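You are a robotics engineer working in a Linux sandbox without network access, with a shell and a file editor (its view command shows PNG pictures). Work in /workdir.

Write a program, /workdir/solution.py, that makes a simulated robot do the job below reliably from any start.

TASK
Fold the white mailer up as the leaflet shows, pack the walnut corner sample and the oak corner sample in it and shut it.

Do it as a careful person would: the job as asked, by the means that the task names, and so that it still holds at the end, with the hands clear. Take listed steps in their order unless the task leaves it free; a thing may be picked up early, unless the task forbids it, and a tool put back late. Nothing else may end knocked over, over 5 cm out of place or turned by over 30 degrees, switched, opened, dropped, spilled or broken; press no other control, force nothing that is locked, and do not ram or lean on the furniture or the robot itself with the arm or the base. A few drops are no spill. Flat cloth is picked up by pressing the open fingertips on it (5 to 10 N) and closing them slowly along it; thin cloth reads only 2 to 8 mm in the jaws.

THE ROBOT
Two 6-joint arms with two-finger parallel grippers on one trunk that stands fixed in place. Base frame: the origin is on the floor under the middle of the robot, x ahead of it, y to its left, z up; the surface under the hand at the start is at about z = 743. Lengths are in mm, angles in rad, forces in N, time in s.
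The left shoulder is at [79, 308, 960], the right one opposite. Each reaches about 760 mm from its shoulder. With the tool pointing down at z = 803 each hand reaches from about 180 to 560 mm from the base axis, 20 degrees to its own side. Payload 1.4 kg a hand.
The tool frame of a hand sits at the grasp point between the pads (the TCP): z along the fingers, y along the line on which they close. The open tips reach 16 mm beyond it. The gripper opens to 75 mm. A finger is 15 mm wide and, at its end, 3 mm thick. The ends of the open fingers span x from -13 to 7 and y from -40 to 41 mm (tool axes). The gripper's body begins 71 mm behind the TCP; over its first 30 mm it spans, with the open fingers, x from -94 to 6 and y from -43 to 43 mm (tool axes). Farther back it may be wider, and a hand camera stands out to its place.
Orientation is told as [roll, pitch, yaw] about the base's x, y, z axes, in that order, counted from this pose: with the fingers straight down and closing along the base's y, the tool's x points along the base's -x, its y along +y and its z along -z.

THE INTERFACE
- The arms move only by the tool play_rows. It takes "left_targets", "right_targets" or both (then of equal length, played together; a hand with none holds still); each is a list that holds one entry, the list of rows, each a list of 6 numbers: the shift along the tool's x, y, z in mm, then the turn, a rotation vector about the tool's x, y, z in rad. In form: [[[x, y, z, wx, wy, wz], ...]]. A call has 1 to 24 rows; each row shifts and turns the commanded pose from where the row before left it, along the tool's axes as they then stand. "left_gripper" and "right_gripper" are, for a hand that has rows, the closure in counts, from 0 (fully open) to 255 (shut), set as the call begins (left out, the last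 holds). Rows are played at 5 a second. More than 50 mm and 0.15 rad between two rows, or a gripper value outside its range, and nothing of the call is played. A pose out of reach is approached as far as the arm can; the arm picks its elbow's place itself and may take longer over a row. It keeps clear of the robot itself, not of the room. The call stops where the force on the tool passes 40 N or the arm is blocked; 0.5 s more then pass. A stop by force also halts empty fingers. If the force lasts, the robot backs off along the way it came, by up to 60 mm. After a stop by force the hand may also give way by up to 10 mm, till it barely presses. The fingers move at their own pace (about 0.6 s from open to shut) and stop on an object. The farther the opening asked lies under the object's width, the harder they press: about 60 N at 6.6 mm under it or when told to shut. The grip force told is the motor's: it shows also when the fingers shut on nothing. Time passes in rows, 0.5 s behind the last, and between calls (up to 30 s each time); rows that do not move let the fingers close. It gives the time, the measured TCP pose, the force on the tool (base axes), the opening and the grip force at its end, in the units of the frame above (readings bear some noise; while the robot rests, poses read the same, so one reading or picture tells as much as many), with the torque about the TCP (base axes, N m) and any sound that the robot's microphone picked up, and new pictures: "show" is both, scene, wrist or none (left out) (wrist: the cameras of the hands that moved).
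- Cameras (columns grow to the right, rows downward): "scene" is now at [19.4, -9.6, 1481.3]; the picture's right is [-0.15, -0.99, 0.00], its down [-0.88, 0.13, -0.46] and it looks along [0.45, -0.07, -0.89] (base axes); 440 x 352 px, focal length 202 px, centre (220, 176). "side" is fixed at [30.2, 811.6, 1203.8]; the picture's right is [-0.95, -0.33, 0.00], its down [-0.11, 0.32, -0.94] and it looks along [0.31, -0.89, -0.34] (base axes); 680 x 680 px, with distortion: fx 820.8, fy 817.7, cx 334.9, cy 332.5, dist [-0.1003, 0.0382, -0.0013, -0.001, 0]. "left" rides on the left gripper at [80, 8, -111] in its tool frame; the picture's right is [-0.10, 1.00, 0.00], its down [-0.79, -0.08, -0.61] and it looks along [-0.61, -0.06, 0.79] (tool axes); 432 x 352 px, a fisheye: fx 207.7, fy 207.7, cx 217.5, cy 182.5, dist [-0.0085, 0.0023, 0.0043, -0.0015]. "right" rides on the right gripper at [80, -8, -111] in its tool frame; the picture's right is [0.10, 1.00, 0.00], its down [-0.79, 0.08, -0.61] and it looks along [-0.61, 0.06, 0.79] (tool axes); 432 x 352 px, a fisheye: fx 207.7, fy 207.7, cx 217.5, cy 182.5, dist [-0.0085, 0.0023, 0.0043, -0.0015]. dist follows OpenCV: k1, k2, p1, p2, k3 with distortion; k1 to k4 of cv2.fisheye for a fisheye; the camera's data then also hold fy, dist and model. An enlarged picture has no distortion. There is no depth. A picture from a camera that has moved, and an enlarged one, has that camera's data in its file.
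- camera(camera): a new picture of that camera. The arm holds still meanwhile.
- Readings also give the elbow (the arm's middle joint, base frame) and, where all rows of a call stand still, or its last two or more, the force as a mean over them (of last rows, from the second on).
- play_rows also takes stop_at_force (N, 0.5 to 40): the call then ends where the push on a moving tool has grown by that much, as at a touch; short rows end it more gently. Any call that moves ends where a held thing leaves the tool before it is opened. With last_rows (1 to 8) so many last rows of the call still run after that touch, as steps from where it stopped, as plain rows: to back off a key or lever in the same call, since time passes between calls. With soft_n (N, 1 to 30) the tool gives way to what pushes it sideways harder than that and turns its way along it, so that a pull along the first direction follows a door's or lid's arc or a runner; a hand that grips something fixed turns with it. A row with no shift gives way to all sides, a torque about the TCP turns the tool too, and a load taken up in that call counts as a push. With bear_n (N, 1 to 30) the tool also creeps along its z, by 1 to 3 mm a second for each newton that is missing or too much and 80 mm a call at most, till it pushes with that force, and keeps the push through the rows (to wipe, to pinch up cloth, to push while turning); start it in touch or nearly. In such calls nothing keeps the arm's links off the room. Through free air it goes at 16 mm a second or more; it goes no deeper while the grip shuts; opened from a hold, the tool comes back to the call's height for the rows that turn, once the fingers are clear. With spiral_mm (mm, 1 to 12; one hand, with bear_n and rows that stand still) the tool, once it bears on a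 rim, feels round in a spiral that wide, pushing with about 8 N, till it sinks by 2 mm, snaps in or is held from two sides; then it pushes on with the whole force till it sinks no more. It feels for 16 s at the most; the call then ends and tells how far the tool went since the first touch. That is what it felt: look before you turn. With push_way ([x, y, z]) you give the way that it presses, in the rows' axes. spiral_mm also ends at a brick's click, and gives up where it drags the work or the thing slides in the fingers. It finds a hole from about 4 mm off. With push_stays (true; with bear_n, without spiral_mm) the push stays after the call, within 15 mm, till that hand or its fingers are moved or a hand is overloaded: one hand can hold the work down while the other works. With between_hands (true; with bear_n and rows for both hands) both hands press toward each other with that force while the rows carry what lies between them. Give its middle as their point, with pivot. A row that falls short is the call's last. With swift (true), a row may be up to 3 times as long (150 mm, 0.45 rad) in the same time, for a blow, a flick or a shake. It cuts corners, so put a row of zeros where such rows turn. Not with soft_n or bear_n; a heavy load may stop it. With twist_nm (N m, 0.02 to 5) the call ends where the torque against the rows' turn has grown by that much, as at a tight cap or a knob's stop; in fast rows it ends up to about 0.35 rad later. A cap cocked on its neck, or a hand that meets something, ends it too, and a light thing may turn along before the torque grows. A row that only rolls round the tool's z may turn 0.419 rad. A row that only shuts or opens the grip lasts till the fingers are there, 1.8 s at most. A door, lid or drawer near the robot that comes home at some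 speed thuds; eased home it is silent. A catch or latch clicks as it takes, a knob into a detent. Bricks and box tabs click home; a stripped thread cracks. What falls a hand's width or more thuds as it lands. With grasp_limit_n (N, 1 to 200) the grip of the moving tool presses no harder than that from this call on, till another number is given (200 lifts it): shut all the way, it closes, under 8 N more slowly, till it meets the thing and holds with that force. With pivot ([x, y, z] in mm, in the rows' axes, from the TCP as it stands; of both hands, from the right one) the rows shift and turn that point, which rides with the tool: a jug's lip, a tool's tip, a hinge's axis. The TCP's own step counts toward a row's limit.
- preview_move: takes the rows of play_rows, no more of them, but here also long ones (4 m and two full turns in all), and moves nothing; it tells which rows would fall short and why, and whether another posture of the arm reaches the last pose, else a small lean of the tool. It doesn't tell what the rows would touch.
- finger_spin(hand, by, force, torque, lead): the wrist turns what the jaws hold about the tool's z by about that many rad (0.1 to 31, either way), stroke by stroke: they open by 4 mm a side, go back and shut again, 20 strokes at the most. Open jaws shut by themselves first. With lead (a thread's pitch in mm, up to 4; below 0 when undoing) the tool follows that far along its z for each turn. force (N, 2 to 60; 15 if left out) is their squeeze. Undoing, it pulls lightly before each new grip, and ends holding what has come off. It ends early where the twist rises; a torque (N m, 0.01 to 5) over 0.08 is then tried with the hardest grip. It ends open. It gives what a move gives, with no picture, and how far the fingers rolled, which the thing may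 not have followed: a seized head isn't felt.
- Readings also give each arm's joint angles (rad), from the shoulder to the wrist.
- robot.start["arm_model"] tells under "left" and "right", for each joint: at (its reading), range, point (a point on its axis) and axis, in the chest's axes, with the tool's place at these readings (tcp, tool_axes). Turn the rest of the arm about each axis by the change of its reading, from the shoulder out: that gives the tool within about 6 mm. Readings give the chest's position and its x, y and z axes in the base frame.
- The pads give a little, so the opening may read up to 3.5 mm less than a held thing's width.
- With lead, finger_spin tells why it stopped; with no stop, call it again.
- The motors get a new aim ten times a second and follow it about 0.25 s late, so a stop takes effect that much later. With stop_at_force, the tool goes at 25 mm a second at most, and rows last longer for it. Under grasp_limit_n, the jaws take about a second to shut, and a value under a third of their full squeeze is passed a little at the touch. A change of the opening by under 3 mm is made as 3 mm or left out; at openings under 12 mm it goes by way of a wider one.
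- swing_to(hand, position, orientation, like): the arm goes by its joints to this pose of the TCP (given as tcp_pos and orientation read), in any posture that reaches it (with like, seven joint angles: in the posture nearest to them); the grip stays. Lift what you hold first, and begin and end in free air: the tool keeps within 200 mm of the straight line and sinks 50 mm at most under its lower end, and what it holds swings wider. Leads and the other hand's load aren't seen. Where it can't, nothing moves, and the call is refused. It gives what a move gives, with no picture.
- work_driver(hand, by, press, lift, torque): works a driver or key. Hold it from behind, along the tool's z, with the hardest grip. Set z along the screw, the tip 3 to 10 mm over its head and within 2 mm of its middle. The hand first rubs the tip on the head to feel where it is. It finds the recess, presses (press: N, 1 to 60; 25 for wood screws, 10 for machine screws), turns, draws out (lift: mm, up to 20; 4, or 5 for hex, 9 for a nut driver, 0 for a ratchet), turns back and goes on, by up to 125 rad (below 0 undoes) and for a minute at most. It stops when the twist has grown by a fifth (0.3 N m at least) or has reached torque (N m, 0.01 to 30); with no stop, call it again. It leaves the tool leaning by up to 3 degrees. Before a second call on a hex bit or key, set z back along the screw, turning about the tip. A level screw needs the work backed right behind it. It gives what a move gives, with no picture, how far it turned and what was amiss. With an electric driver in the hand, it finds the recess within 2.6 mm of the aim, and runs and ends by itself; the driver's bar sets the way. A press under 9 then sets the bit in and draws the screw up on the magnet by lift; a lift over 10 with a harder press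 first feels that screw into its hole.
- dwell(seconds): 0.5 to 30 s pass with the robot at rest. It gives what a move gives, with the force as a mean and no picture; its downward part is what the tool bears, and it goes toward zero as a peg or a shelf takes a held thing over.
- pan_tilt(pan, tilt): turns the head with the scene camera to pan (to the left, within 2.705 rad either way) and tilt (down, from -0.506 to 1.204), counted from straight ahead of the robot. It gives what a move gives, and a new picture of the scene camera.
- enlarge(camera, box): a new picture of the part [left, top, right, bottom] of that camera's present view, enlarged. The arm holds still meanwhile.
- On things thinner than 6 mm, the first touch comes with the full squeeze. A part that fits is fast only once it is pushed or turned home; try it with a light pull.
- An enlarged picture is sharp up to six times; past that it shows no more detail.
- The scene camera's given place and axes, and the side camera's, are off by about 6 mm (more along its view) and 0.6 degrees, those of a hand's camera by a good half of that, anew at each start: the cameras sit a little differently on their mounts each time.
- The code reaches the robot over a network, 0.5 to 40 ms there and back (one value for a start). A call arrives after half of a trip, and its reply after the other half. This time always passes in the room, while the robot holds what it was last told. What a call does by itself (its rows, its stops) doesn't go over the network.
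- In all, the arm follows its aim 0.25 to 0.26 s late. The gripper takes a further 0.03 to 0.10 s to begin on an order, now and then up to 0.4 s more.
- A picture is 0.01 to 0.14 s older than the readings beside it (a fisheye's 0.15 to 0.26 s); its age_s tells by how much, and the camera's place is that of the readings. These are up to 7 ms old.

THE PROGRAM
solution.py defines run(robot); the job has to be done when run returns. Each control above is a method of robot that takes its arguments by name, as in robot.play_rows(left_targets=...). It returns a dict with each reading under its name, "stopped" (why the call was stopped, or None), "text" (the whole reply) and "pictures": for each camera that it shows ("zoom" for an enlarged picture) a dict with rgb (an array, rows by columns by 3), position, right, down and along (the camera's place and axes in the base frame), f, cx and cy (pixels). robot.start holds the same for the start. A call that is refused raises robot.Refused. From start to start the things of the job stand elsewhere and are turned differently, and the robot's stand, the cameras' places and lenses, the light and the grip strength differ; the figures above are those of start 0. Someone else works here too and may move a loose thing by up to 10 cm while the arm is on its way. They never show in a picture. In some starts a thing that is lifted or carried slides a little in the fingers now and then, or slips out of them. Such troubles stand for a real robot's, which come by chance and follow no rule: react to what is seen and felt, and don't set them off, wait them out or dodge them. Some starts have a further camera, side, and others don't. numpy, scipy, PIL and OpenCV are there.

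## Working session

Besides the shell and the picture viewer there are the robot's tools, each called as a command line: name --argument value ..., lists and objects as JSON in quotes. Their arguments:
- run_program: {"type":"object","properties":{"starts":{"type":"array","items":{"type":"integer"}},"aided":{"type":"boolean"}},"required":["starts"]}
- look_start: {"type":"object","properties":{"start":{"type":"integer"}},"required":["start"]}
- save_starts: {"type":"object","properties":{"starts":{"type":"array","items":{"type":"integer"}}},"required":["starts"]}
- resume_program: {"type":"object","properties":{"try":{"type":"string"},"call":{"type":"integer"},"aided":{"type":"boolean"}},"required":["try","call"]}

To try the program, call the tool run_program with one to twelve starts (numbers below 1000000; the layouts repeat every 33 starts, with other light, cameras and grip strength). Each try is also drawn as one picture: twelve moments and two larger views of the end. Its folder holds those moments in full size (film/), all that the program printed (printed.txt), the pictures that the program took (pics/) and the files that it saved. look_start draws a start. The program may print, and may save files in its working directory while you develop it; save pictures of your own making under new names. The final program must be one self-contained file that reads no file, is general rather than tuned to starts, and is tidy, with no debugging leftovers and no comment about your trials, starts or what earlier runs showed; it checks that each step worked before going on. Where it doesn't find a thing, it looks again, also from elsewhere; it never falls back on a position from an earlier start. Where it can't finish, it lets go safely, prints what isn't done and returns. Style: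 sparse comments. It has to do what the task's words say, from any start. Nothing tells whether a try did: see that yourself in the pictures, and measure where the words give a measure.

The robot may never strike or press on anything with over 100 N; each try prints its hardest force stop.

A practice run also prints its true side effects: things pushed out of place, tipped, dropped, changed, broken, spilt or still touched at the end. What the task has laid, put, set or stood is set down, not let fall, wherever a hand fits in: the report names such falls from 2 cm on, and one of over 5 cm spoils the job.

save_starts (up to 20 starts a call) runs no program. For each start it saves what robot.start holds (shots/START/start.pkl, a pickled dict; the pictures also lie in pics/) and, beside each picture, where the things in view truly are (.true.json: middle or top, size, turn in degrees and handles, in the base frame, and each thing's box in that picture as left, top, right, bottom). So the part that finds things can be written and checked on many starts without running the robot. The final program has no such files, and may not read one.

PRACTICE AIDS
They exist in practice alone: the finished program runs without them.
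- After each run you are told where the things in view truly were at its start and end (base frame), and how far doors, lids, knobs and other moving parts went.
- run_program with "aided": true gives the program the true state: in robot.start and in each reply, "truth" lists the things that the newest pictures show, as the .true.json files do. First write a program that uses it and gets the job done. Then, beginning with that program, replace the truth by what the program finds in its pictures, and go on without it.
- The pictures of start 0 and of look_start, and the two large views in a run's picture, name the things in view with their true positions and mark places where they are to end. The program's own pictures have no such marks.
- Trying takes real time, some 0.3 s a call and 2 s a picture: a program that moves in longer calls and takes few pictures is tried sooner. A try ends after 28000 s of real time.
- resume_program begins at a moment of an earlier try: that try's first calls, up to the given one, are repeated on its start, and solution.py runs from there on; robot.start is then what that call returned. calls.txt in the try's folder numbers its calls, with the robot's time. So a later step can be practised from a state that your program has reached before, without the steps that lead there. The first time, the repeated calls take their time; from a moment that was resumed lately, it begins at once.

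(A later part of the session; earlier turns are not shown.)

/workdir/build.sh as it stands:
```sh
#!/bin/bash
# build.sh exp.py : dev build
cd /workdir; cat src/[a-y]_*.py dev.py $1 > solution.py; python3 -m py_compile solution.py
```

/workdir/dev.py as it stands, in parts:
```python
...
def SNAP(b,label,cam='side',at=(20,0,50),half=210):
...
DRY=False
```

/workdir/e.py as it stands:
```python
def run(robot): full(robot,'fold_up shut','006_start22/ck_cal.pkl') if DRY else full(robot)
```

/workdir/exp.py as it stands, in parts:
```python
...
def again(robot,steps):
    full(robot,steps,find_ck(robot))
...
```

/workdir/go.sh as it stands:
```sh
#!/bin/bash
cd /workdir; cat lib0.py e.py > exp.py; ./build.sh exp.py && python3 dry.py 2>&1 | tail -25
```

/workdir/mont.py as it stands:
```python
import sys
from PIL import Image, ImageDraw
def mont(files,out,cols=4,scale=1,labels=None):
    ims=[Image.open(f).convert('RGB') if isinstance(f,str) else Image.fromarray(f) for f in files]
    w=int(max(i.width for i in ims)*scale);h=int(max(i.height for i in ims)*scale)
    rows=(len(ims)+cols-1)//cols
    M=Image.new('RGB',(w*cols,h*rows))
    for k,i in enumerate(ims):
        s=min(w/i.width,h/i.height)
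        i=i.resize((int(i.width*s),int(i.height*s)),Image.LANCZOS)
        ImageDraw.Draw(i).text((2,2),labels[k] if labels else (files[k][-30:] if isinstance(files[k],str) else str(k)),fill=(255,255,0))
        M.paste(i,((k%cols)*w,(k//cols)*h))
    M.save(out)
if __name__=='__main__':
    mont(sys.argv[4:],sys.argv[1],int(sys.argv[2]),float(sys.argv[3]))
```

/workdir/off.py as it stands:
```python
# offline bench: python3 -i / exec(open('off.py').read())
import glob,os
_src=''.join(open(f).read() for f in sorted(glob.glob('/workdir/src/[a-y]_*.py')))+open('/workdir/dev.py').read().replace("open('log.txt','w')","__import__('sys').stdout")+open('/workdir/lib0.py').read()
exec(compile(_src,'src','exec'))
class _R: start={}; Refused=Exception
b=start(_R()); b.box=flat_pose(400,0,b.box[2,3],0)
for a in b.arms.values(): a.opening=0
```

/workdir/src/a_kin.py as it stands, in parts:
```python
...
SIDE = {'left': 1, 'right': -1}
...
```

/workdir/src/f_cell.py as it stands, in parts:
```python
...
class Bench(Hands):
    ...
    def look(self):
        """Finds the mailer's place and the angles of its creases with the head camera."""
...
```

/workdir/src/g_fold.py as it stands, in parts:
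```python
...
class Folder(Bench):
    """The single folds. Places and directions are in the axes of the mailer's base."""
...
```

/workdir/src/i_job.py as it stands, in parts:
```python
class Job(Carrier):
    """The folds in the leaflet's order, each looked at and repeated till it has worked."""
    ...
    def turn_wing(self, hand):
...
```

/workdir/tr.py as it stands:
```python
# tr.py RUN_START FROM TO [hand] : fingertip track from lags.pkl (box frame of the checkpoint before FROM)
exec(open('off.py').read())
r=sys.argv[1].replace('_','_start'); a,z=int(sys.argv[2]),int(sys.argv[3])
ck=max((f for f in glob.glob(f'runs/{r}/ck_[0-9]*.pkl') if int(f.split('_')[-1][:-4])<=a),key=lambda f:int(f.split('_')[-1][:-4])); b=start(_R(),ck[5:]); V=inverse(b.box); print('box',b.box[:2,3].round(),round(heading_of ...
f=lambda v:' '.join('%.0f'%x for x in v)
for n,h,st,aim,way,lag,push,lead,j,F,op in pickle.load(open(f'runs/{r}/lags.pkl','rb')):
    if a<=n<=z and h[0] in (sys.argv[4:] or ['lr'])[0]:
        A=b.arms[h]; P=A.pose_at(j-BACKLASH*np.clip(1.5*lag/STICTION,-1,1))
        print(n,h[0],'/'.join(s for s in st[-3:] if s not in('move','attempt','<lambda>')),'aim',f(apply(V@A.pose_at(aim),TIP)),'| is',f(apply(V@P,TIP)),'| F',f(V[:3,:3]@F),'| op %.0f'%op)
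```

View /tmp/m.png

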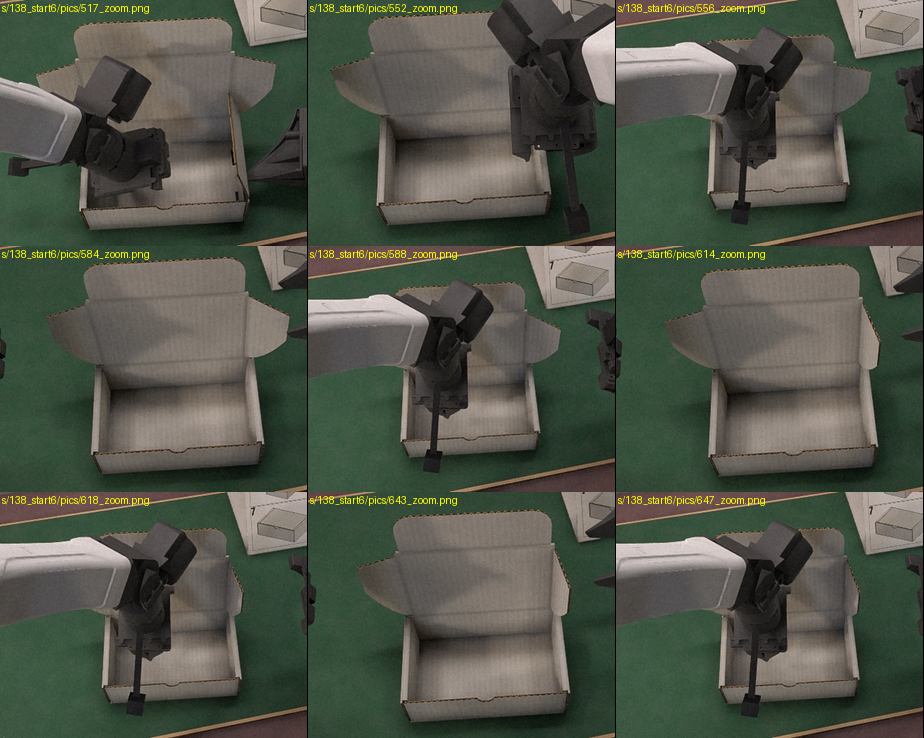

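```bash
cd /workdir && cat e_roll.py; grep -n "def SEE" -A14 lib0.py; grep -n "def again" -A22 lib0.py; python3 tr.py 138_6 546 556 r;  python3 tr.py 138_6 604 614
```

```text
VERBOSE=True
_SEE=SEE
def SEE(b,h,label,at=(0,0,30)):
    if DRY: return
    _SEE(b,h,label,at); SNAP(b,label,'scene',(0,0,50),180)
def run(robot):
    if DRY: return full(robot,'fold_up shut','006_start22/ck_cal.pkl')
    def f(b):
        b.move({}, pushes={'right': -15 * EZ}); b.look(); SEE(b,'left','begin'); b.straddle_side('left'); SEE(b,'left','open'); b.roll_side('left'); b.seat_side('left')
    Job.f=f
    again(robot,'f')
77:def SEE(b,h,label,at=(0,0,30)):
78-    if VERBOSE and not DRY: LOG(label,tip(b,h)[0],'to',apply(inverse(b.box)@b.arms[h].goal,b.arms[h].point),'op',b.arms[h].opening,' '.join(x for x in ANG(b,at).split() if '=' not in x or not ONLY or x.split('=')[0] in ONLY))
79-def HIT(b,h,T,op,label,lim=3,**ang):
80-    if DRY:
81-        s=touch(b,h,T,op,lim=lim,**ang).replace(' ear','ear')
82-        s=' '.join(x for x in s.split() if not x.startswith('tip') or int(x.split(':')[1])<-1)
83-        if s: print('   hit',label,s)
84-def clear(b,h,T,op,states,skip=('base',),tipl=0):
85-    P,k=cloud(op); P=apply(T,P[P[:,2]<=16-tipl]); B=b.arms[h].balls(T,op)[-7:]; best=(99,'')
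86-    for st in states:
87-        F=panel_frames(b.box,{**b.angles,**st})
88-        for n in PANELS:
89-            if n not in skip: best=min(best,(min(card_distance(F,n,P).min(),(card_distance(F,n,B[:,:3])-B[:,3]).min()),n))
90-    return best
91-ONLY=[]
143:def again(robot,steps):
144-    full(robot,steps,find_ck(robot))
145-def find_ck(robot):
146-    import glob
147-    for d in sorted(glob.glob('/workdir/runs/*'))[::-1]:
148-        try: calls=[l.split() for l in open(d+'/calls.txt')]
149-        except OSError: continue
150-        for c in calls[::-1]:
151-            if c[0].isdigit() and abs(float(c[1])-robot.start['time'])<.35 and glob.glob(f'{d}/ck_{c[0]}.pkl'):
152-                A=pickle.load(open(f'{d}/ck_{c[0]}.pkl','rb'))[1]['arms']
153-                if 'left_tcp_pos' not in robot.start or all(np.linalg.norm(A[h]['raw'][:3,3]-robot.start[h+'_tcp_pos'])<3 for h in SIDE): LOG('FROM',d,c[0]); return f'{d[14:]}/ck_{c[0]}.pkl'
box [401.  57.] 4
546 r reach/travel aim 106 -182 162 | is 102 -181 156 | F 12 -3 -2 | op 58
547 r turn_wing/fold_wing aim 106 -141 134 | is 102 -143 130 | F 4 -2 1 | op 58
548 r fold_wing/stroke aim 64 -86 136 | is 62 -85 140 | F -8 -3 2 | op 58
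549 r fold_wing/squeeze_flap aim 58 -75 136 | is 65 -83 140 | F 10 -3 -2 | op 34
550 r fold_wing/squeeze_flap aim 62 -67 135 | is 72 -78 138 | F -7 -7 1 | op 21
551 r fold_wing/squeeze_flap aim 70 -61 134 | is 78 -77 138 | F -7 -7 3 | op 7
552 r turn_wing/free_flap aim 64 -67 135 | is 71 -67 134 | F 12 4 1 | op 26
553 r turn_wing/free_flap aim 63 -75 136 | is 60 -75 132 | F 9 3 -3 | op 45
554 r turn_wing/free_flap aim 67 -87 136 | is 58 -84 135 | F -11 0 1 | op 65
555 r turn_wing/free_flap aim 71 -104 136 | is 64 -100 137 | F -11 2 1 | op 75
556 r turn_wing/free_flap aim 71 -144 165 | is 72 -145 164 | F 0 1 -4 | op 75
box [401.  57.] 4
604 r turn_wing/fold_wing aim 69 -128 136 | is 65 -129 137 | F 1 -1 2 | op 58
605 r fold_wing/stroke aim 65 -86 136 | is 61 -83 139 | F -7 -2 0 | op 58
606 r fold_wing/squeeze_flap aim 58 -75 136 | is 65 -80 139 | F 11 -3 -2 | op 34
607 r fold_wing/squeeze_flap aim 63 -67 135 | is 73 -70 137 | F -6 -2 0 | op 20
609 l withdraw/withdraw aim -19 33 2 | is -19 33 2 | F -2 -0 1 | op 0
610 l withdraw/withdraw aim -31 32 81 | is -27 29 86 | F 1 1 -4 | op 0
611 r withdraw/withdraw aim 74 -70 138 | is 76 -71 138 | F 4 -1 0 | op 18
612 r withdraw/withdraw aim 72 -124 190 | is 74 -123 184 | F -1 2 -4 | op 18
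613 l rest/travel aim -127 442 209 | is -128 444 211 | F -5 -4 -4 | op 0
614 r rest/travel aim -170 -446 209 | is -168 -445 207 | F 4 -0 3 | op 18
```

```bash
cd /workdir && cat > e_wing.py <<'EOF'
VERBOSE=True
ONLY=['Rwing','Lwing','lid','back']
_SEE=SEE
def SEE(b,h,label,at=(0,0,30)):
    if DRY: return
    _SEE(b,h,label,at); SNAP(b,str(label),'scene',(70,90*SIDE[h],135),90)
_stroke=Folder.stroke
def stroke(b,h,pose,force,steps,*a,**k):
    SEE(b,h,'0begin',(50,0,130))
    for part in (steps[:2],steps[2:4],steps[4:]):
        _stroke(b,h,pose,force,part,*a,**k); SEE(b,h,f'{part[-1]:.0f}',(50,0,130))
Folder.stroke=stroke
def run(robot):
    if DRY: return
    def f(b):
        b.turn_wing('right'); b.look(); SEE(b,'right','0end',(50,0,130))
    Job.f=f
    again(robot,'f')
EOF
cp e_wing.py e.py; ./go.sh
```

```text
dry ok
```

resume_program --try "138_start6" --call 502 --aided true

```text
start 6: the program ran to its end; ended at 880 s after 58 calls; force stops 0; side effects: none; picture: runs/139_start6/film.png
truly, at the start (base frame, mm): white mailer middle [435.0, 68.0, 758.0], turned -78.0 degrees; walnut corner sample middle [651.0, 472.0, 767.0], turned -16.0 degrees; white mailer inside top [439.0, 69.0, 760.0], turned -78.0 degrees; oak corner sample middle [603.0, -327.0, 767.0], turned -133.0 degrees; shirt mount middle [301.0, 739.0, 756.0], turned -78.0 degrees; white mailer left inner wall middle [392.0, 272.0, 758.0], turned to -0.0 degrees (shut 90.0, open 0.0); white mailer left wall top middle [399.0, 239.0, 758.0], turned to -0.0 degrees (shut 90.0, open 0.0); white mailer left front ear middle [313.0, 180.0, 758.0], turned to -0.0 degrees (shut 90.0, open 0.0); white mailer left outer wall middle [406.0, 205.0, 758.0], turned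 to 0.0 degrees (shut 90.0, open 0.0); white mailer right inner wall middle [478.0, -137.0, 758.0], turned to -0.0 degrees (shut 90.0, open 0.0); white mailer right front ear middle [368.0, -84.0, 758.0], turned to -0.0 degrees (shut 90.0, open 0.0); white mailer right wall top middle [471.0, -103.0, 758.0], turned to -0.0 degrees (shut 90.0, open 0.0); white mailer left back ear middle [502.0, 220.0, 758.0], turned to 0.0 degrees (shut 90.0, open 0.0); white mailer right outer wall middle [464.0, -69.0, 758.0], turned to 0.0 degrees (shut 90.0, open 0.0)
truly, at the end (base frame, mm): white mailer middle [412.0, 60.0, 758.0], turned -87.0 degrees; walnut corner sample middle [651.0, 472.0, 767.0], turned -16.0 degrees; white mailer inside top [416.0, 60.0, 760.0], turned -87.0 degrees; oak corner sample middle [603.0, -327.0, 767.0], turned -133.0 degrees; white mailer right lid wing middle [479.0, -55.0, 888.0], turned to 25.4 degrees (shut 90.0, open 0.0); white mailer right wall top middle [418.0, -45.0, 821.0], turned to 91.7 degrees (shut 90.0, open 0.0); white mailer right back ear middle [455.0, -43.0, 789.0], turned to 89.6 degrees (shut 90.0, open 0.0); white mailer left wall top middle [406.0, 165.0, 821.0], turned to 92.4 degrees (shut 90.0, open 0.0); white mailer left lid wing middle [475.0, 184.0, 888.0], turned to 0.1 degrees (shut 90.0, open 0.0); white mailer lid middle [482.0, 64.0, 886.0], turned to -1.3 degrees (shut 90.0, open 0.0); white mailer right outer wall middle [419.0, -48.0, 790.0], turned to 89.6 degrees (shut 90.0, open 0.0); white mailer tuck flap middle [486.0, 64.0, 979.0], turned to 0.1 degrees (shut 90.0, open 0.0); white mailer right inner wall middle [418.0, -41.0, 790.0], turned to 87.6 degrees (shut 90.0, open 0.0); white mailer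 left front ear middle [369.0, 163.0, 789.0], turned to 89.6 degrees (shut 90.0, open 0.0); white mailer left outer wall middle [406.0, 168.0, 790.0], turned to 89.6 degrees (shut 90.0, open 0.0); white mailer left inner wall middle [406.0, 161.0, 790.0], turned to 87.0 degrees (shut 90.0, open 0.0)
truly, parts that move: white mailer left inner wall turns from 90 (shut) to 0 (open) degrees: -0 at the start, -0.1 to 114.4 on the way, 87 at the end; white mailer left wall top turns from 90 (shut) to 0 (open) degrees: -0 at the start, -0.2 to 98.2 on the way, 92.4 at the end; white mailer left front ear turns from 90 (shut) to 0 (open) degrees: -0 at the start, -6.6 to 114.3 on the way, 89.6 at the end; white mailer left outer wall turns from 90 (shut) to 0 (open) degrees: 0 at the start, -0.1 to 90.5 on the way, 89.6 at the end; white mailer right inner wall turns from 90 (shut) to 0 (open) degrees: -0 at the start, -0 to 113.3 on the way, 87.6 at the end; white mailer right front ear turns from 90 (shut) to 0 (open) degrees: -0 at the start, -6.6 to 160.4 on the way, 89.6 at the end; white mailer right wall top turns from 90 (shut) to 0 (open) degrees: -0 at the start, -0 to 98.7 on the way, 91.7 at the end; white mailer left back ear turns from 90 (shut) to 0 (open) degrees: 0 at the start, -10.8 to 134.5 on the way, 89.6 at the end
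```

```bash
cd /workdir && grep -v SNAP runs/139_start6/log.txt | cut -c1-200; python3 mont.py /tmp/m.png 3 0.7 $(ls runs/139_start6/snap*.jpg | head -9)
```

```text
[0] FROM /workdir/runs/138_start6 502
[520] 0begin [  85.3 -137.1  133. ] to [  87.2 -135.   136.3] op 58.0 (412,60,4) t0 back=88 Rwing=4
[523] 32 [  47.  -131.   134.7] to [  48.8 -130.   136.7] op 57.8 (412,60,4) t0 back=88 Rwing=49
[526] 64 [  24.9 -110.8  135.4] to [  34.2 -115.   136.8] op 58.0 (412,60,4) t0 back=88 Rwing=29
[529] 112 [ 30.8 -80.7 141.9] to [ 31.9 -84.2 136.8] op 58.0 (412,60,4) t0 back=88 lid=-6 Rwing=29
[531] TEXT the left forearm leant on something, up to 7 N
[532] 130 [ 50.2 -77.9 141.8] to [ 37.6 -73.7 136.8] op 34.4 (412,60,4) t0 back=88 lid=-6 Rwing=29
[534] TEXT the left forearm leant on something, up to 10 N
[535] 150 [ 61.4 -71.3 139.7] to [ 47.4 -64.8 136.7] op 22.9 (412,60,4) t0 back=88 lid=-6 Rwing=20
[537] TEXT the left forearm leant on something, up to 16 N
[538] 175 [ 75.6 -72.8 140.8] to [ 62.9 -59.3 136.5] op 3.6 (412,60,3) t0 back=85 lid=-1 Rwing=7
[540] TEXT the left forearm leant on something, up to 12 N
[541] 150 [ 58.4 -68.7 142.1] to [ 47.4 -64.8 136.7] op 25.9 (412,60,3) t0 back=87 lid=-4 Rwing=23
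[543] TEXT the left forearm leant on something, up to 5 N
[544] 130 [ 39.2 -71.2 138.7] to [ 37.6 -73.7 136.8] op 44.1 (412,60,3) t0 back=87 lid=-4 Rwing=25
[547] 110 [ 28.8 -83.1 138.4] to [ 31.5 -85.4 136.8] op 64.1 (412,60,3) t0 back=87 lid=-4 Rwing=25
[550] 85 [  29.5 -100.9  138. ] to [  30.  -101.8  136.8] op 75.1 (412,60,3) t0 back=87 lid=-4 Rwing=25
[558] look (1,-1,-1) q88 lid=-3 Rwing=25
[559] 0end [  30.3 -142.3  165.1] to [  30.5 -141.7  165.5] op 75.1 (412,60,3) t0 lid=-1 Rwing=25
[560] DONE
[560] FINAL right lid wing=25.4@130 lid=-1.3@128 left lid wing=0.1@130 back wall=89.0@32 tuck flap=0.1@221 wal@9 oak@9
```

View /tmp/m.png

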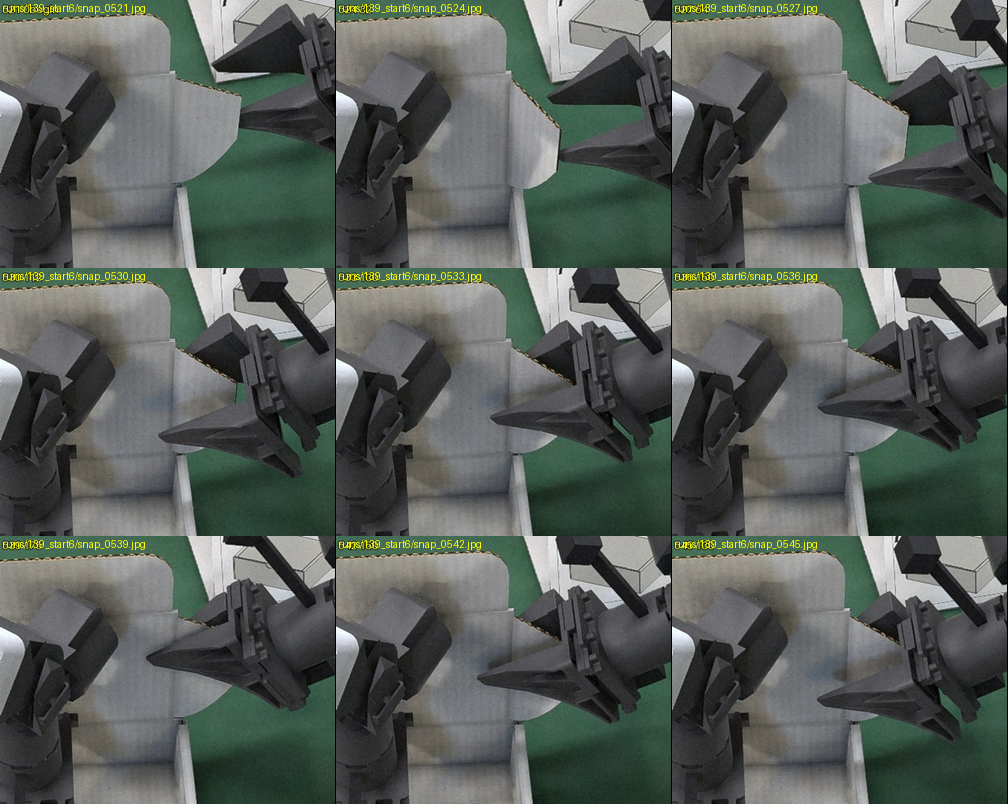

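resume_program --try "138_start6" --call 533 --aided true

```text
start 6: the program ran to its end; ended at 925 s after 57 calls; force stops 0; side effects: none; picture: runs/140_start6/film.png
truly, at the start (base frame, mm): white mailer middle [435.0, 68.0, 758.0], turned -78.0 degrees; walnut corner sample middle [651.0, 472.0, 767.0], turned -16.0 degrees; white mailer inside top [439.0, 69.0, 760.0], turned -78.0 degrees; oak corner sample middle [603.0, -327.0, 767.0], turned -133.0 degrees; shirt mount middle [301.0, 739.0, 756.0], turned -78.0 degrees; white mailer left inner wall middle [392.0, 272.0, 758.0], turned to -0.0 degrees (shut 90.0, open 0.0); white mailer left wall top middle [399.0, 239.0, 758.0], turned to -0.0 degrees (shut 90.0, open 0.0); white mailer left front ear middle [313.0, 180.0, 758.0], turned to -0.0 degrees (shut 90.0, open 0.0); white mailer left outer wall middle [406.0, 205.0, 758.0], turned to 0.0 degrees (shut 90.0, open 0.0); white mailer right inner wall middle [478.0, -137.0, 758.0], turned to -0.0 degrees (shut 90.0, open 0.0); white mailer right front ear middle [368.0, -84.0, 758.0], turned to -0.0 degrees (shut 90.0, open 0.0); white mailer right wall top middle [471.0, -103.0, 758.0], turned to -0.0 degrees (shut 90.0, open 0.0); white mailer left back ear middle [502.0, 220.0, 758.0], turned to 0.0 degrees (shut 90.0, open 0.0); white mailer right outer wall middle [464.0, -69.0, 758.0], turned to 0.0 degrees (shut 90.0, open 0.0)
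truly, at the end (base frame, mm): white mailer middle [412.0, 60.0, 758.0], turned -86.0 degrees; walnut corner sample middle [651.0, 472.0, 767.0], turned -16.0 degrees; white mailer inside top [416.0, 60.0, 760.0], turned -86.0 degrees; oak corner sample middle [603.0, -327.0, 767.0], turned -133.0 degrees; white mailer right lid wing middle [466.0, -41.0, 889.0], turned to 71.3 degrees (shut 90.0, open 0.0); white mailer right wall top middle [418.0, -45.0, 821.0], turned to 91.7 degrees (shut 90.0, open 0.0); white mailer left lid wing middle [474.0, 185.0, 888.0], turned to 0.1 degrees (shut 90.0, open 0.0); white mailer left wall top middle [405.0, 165.0, 821.0], turned to 92.3 degrees (shut 90.0, open 0.0); white mailer tuck flap middle [485.0, 65.0, 979.0], turned to 0.1 degrees (shut 90.0, open 0.0); white mailer lid middle [482.0, 65.0, 886.0], turned to -1.3 degrees (shut 90.0, open 0.0); white mailer right outer wall middle [419.0, -48.0, 790.0], turned to 89.6 degrees (shut 90.0, open 0.0); white mailer right inner wall middle [418.0, -41.0, 790.0], turned to 87.6 degrees (shut 90.0, open 0.0); white mailer left outer wall middle [404.0, 168.0, 790.0], turned to 89.6 degrees (shut 90.0, open 0.0); white mailer left inner wall middle [405.0, 161.0, 790.0], turned to 87.0 degrees (shut 90.0, open 0.0); white mailer right front ear middle [382.0, -47.0, 789.0], turned to 89.6 degrees (shut 90.0, open 0.0); white mailer left back ear middle [442.0, 167.0, 789.0], turned to 89.6 degrees (shut 90.0, open 0.0)
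truly, parts that move: white mailer left inner wall turns from 90 (shut) to 0 (open) degrees: -0 at the start, -0 to 87 on the way, 87 at the end; white mailer left wall top turns from 90 (shut) to 0 (open) degrees: -0 at the start, -0 to 92.4 on the way, 92.3 at the end; white mailer left front ear turns from 90 (shut) to 0 (open) degrees: -0 at the start, -0 to -0 on the way, -0 at the end; white mailer left outer wall turns from 90 (shut) to 0 (open) degrees: 0 at the start, 0 to 89.6 on the way, 89.6 at the end; white mailer right inner wall turns from 90 (shut) to 0 (open) degrees: -0 at the start, -0 to 87.6 on the way, 87.6 at the end; white mailer right front ear turns from 90 (shut) to 0 (open) degrees: -0 at the start, -0 to 89.6 on the way, 89.6 at the end; white mailer right wall top turns from 90 (shut) to 0 (open) degrees: -0 at the start, -0 to 91.7 on the way, 91.7 at the end; white mailer left back ear turns from 90 (shut) to 0 (open) degrees: 0 at the start, 0 to 89.6 on the way, 89.6 at the end
```

```bash
cd /workdir && grep -v "SNAP\|TEXT" runs/140_start6/log.txt | cut -c1-200; python3 mont.py /tmp/m.png 3 0.7 $(ls runs/140_start6/snap*.jpg | head -9 | tail -6)
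```

```text
[0] FROM /workdir/runs/138_start6 533
[550] 0begin [  71.3 -137.8  130.2] to [  76.7 -139.4  136.1] op 58.0 (412,60,4) t0 back=88 lid=-6 Rwing=20
[553] 46 [  40.4 -125.2  135.1] to [  44.9 -124.4  137.9] op 58.0 (412,60,4) t0 back=88 lid=-6 Rwing=58
[556] 72 [  30.5 -109.3  137.2] to [  35.5 -109.9  138.4] op 58.0 (412,60,4) t0 back=88 lid=-6 Rwing=79
[559] 112 [ 31.7 -84.5 137.5] to [ 35.5 -84.2 138.4] op 58.1 (412,60,4) t0 back=88 lid=-6 Rwing=108
[562] 130 [ 47.1 -82.1 137.8] to [ 41.2 -73.7 138.1] op 34.4 (412,60,4) t0 back=88 lid=-6 Rwing=118
[565] 150 [ 60.1 -75.  136.7] to [ 50.9 -64.8 137.5] op 21.4 (412,60,4) t0 back=88 lid=-6 Rwing=145
[568] 175 [ 73.7 -74.6 136.7] to [ 66.4 -59.3 136.6] op 7.0 (412,60,4) t0 back=87 lid=-4 Rwing=172
[571] 150 [ 57.1 -67.9 134.6] to [ 50.9 -64.8 137.5] op 26.5 (412,60,4) t0 back=87 lid=-5 Rwing=146
[574] 130 [ 37.5 -72.7 134.5] to [ 41.2 -73.7 138.1] op 44.6 (412,60,4) t0 back=87 lid=-5 Rwing=124
[577] 110 [ 26.6 -83.5 138.8] to [ 35.  -85.4 138.4] op 64.8 (412,60,4) t0 back=87 lid=-7 Rwing=97
[580] 85 [ 25.9 -99.7 140.4] to [  33.5 -101.8  138.5] op 74.9 (412,60,4) t0 back=88 lid=-6 Rwing=78
[588] look (-0,-0,-0) q88 Rwing=72
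[589] 0end [  33.4 -142.5  167.7] to [  34.1 -142.6  167.2] op 74.9 (412,60,4) t0 back=89 lid=-1 Rwing=71
[590] DONE
[590] FINAL right lid wing=71.3@131 left lid wing=0.1@130 lid=-1.3@128 tuck flap=0.1@221 back wall=89.0@32 wal@9 oak@9
```

View /tmp/m.png

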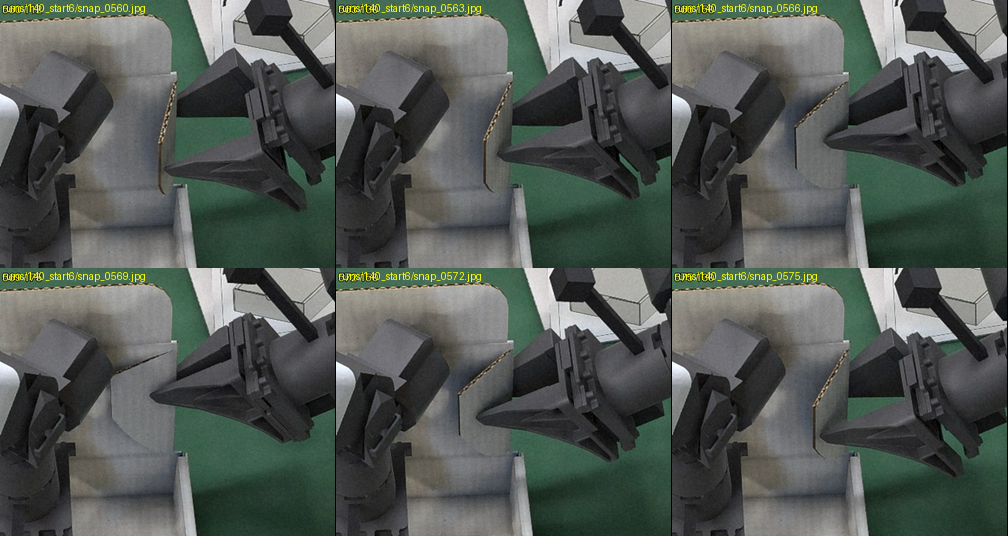

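```bash
cd /workdir && for d in runs/13[48]_start*; do echo -n "$(basename $d): "; awk '/STAGE fold the (right|left) wing/{f=1; printf " |%s", $5} f&&/look/{for(i=1;i<=NF;i++) if($i~/^[RL]wing|^lid/) printf " %s",$i; f=0} f&&/STOPPED.*force/{printf " STOP"}' $d/log.txt; echo; done; grep -h "STOPPED.*force" runs/13[48]_start*/log.txt | cut -c1-200
```

```text
134_start0:  |right lid=-3 Rwing=75 |right Rwing=96 |left Lwing=79 |left
134_start1:  |right |left
134_start19:  |right lid=-3 Rwing=93 |left
134_start2:  |right lid=-3 |left
134_start21:  |right lid=-3 Rwing=1 |right |left
134_start23:  |right lid=-3 |left STOP Lwing=90
134_start27: 
134_start3:  |right lid=-3 |left Lwing=74 |left Lwing=96
138_start10:  |right |left
138_start15: 
138_start27:  |right lid=-3 |left
138_start4:  |right lid=-3 |left
138_start5:  |right lid=-3 |left
138_start6:  |right lid=-3 Rwing=20 |right Rwing=71 |right Rwing=74 |right STOP
138_start7:  |right |left lid=-3 Lwing=23 |left STOP Lwing=90
138_start8:  |right lid=-3 |left
[415] STOPPED stopped in row 4 (left hand): the force on the tool passed its limit a [-2.1, 2.3, 8.4] [-1.4, 0.5, 0.6]
[552] STOPPED stopped in row 3 (right hand): the force on the tool passed its limit  [0.0, -0.7, -0.3] [-2.9, -4.3, 0.4]
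[679] STOPPED stopped in row 3 (right hand): the force on the tool passed its limit  [0.9, 0.9, 0.0] [0.5, 0.3, 1.0]
[222] STOPPED stopped in row 14 (right hand): the force on the tool passed its limit [6.4, -2.1, 0.0] [0.4, -1.7, 3.8]
[608] STOPPED stopped in row 2 (left hand): the force on the tool passed its limit a [-0.4, 0.4, 1.2] [0.9, 0.5, 1.3]
[632] STOPPED stopped in row 3 (right hand): the force on the tool passed its limit  [3.2, 1.1, 1.9] [1.7, 1.4, 1.2]
```

```bash
cd /workdir && for d in runs/13[48]_start*; do r=$(basename $d | sed 's/start//'); echo -n "$r: "; python3 tr.py $r 300 900 | grep squeeze_flap | awk 'NR%3==0{printf "%s aim %s %s is %s %s op %s;  ", $2,$5,$6,$10,$11,$NF}'; echo; done
```

```text
134_0: r aim 79 -69 is 86 -83 op 7;  r aim 82 -70 is 85 -81 op 7;  l aim 78 58 is 83 61 op 23;  
134_1: r aim 85 -64 is 95 -83 op 7;  l aim 88 57 is 96 71 op 7;  
134_19: r aim 75 -64 is 85 -78 op 8;  l aim 77 57 is 79 68 op 7;  
134_2: r aim 81 -58 is 87 -73 op 7;  l aim 84 63 is 90 77 op 7;  
134_21: r aim 92 -50 is 102 -66 op 3;  r aim 92 -52 is 99 -61 op 7;  l aim 62 69 is 59 78 op 6;  
134_23: r aim 79 -55 is 86 -68 op 7;  
134_27: 
134_3: r aim 80 -60 is 87 -79 op 6;  l aim 86 61 is 95 85 op 5;  l aim 86 60 is 91 74 op 6;  
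138_10: r aim 81 -64 is 88 -78 op 7;  l aim 83 57 is 91 73 op 6;  
138_15: 
138_27: r aim 77 -60 is 84 -72 op 7;  l aim 80 60 is 81 77 op 6;  
138_4: r aim 79 -61 is 89 -72 op 8;  l aim 83 61 is 83 72 op 6;  
138_5: r aim 79 -57 is 84 -69 op 7;  l aim 79 63 is 85 77 op 8;  
138_6: r aim 77 -63 is 91 -77 op 4;  r aim 81 -64 is 89 -81 op 7;  r aim 81 -64 is 88 -73 op 8;  
138_7: r aim 82 -61 is 86 -73 op 7;  l aim 82 60 is 93 77 op 4;  
138_8: r aim 75 -59 is 81 -72 op 6;  l aim 75 62 is 81 74 op 8;  
```

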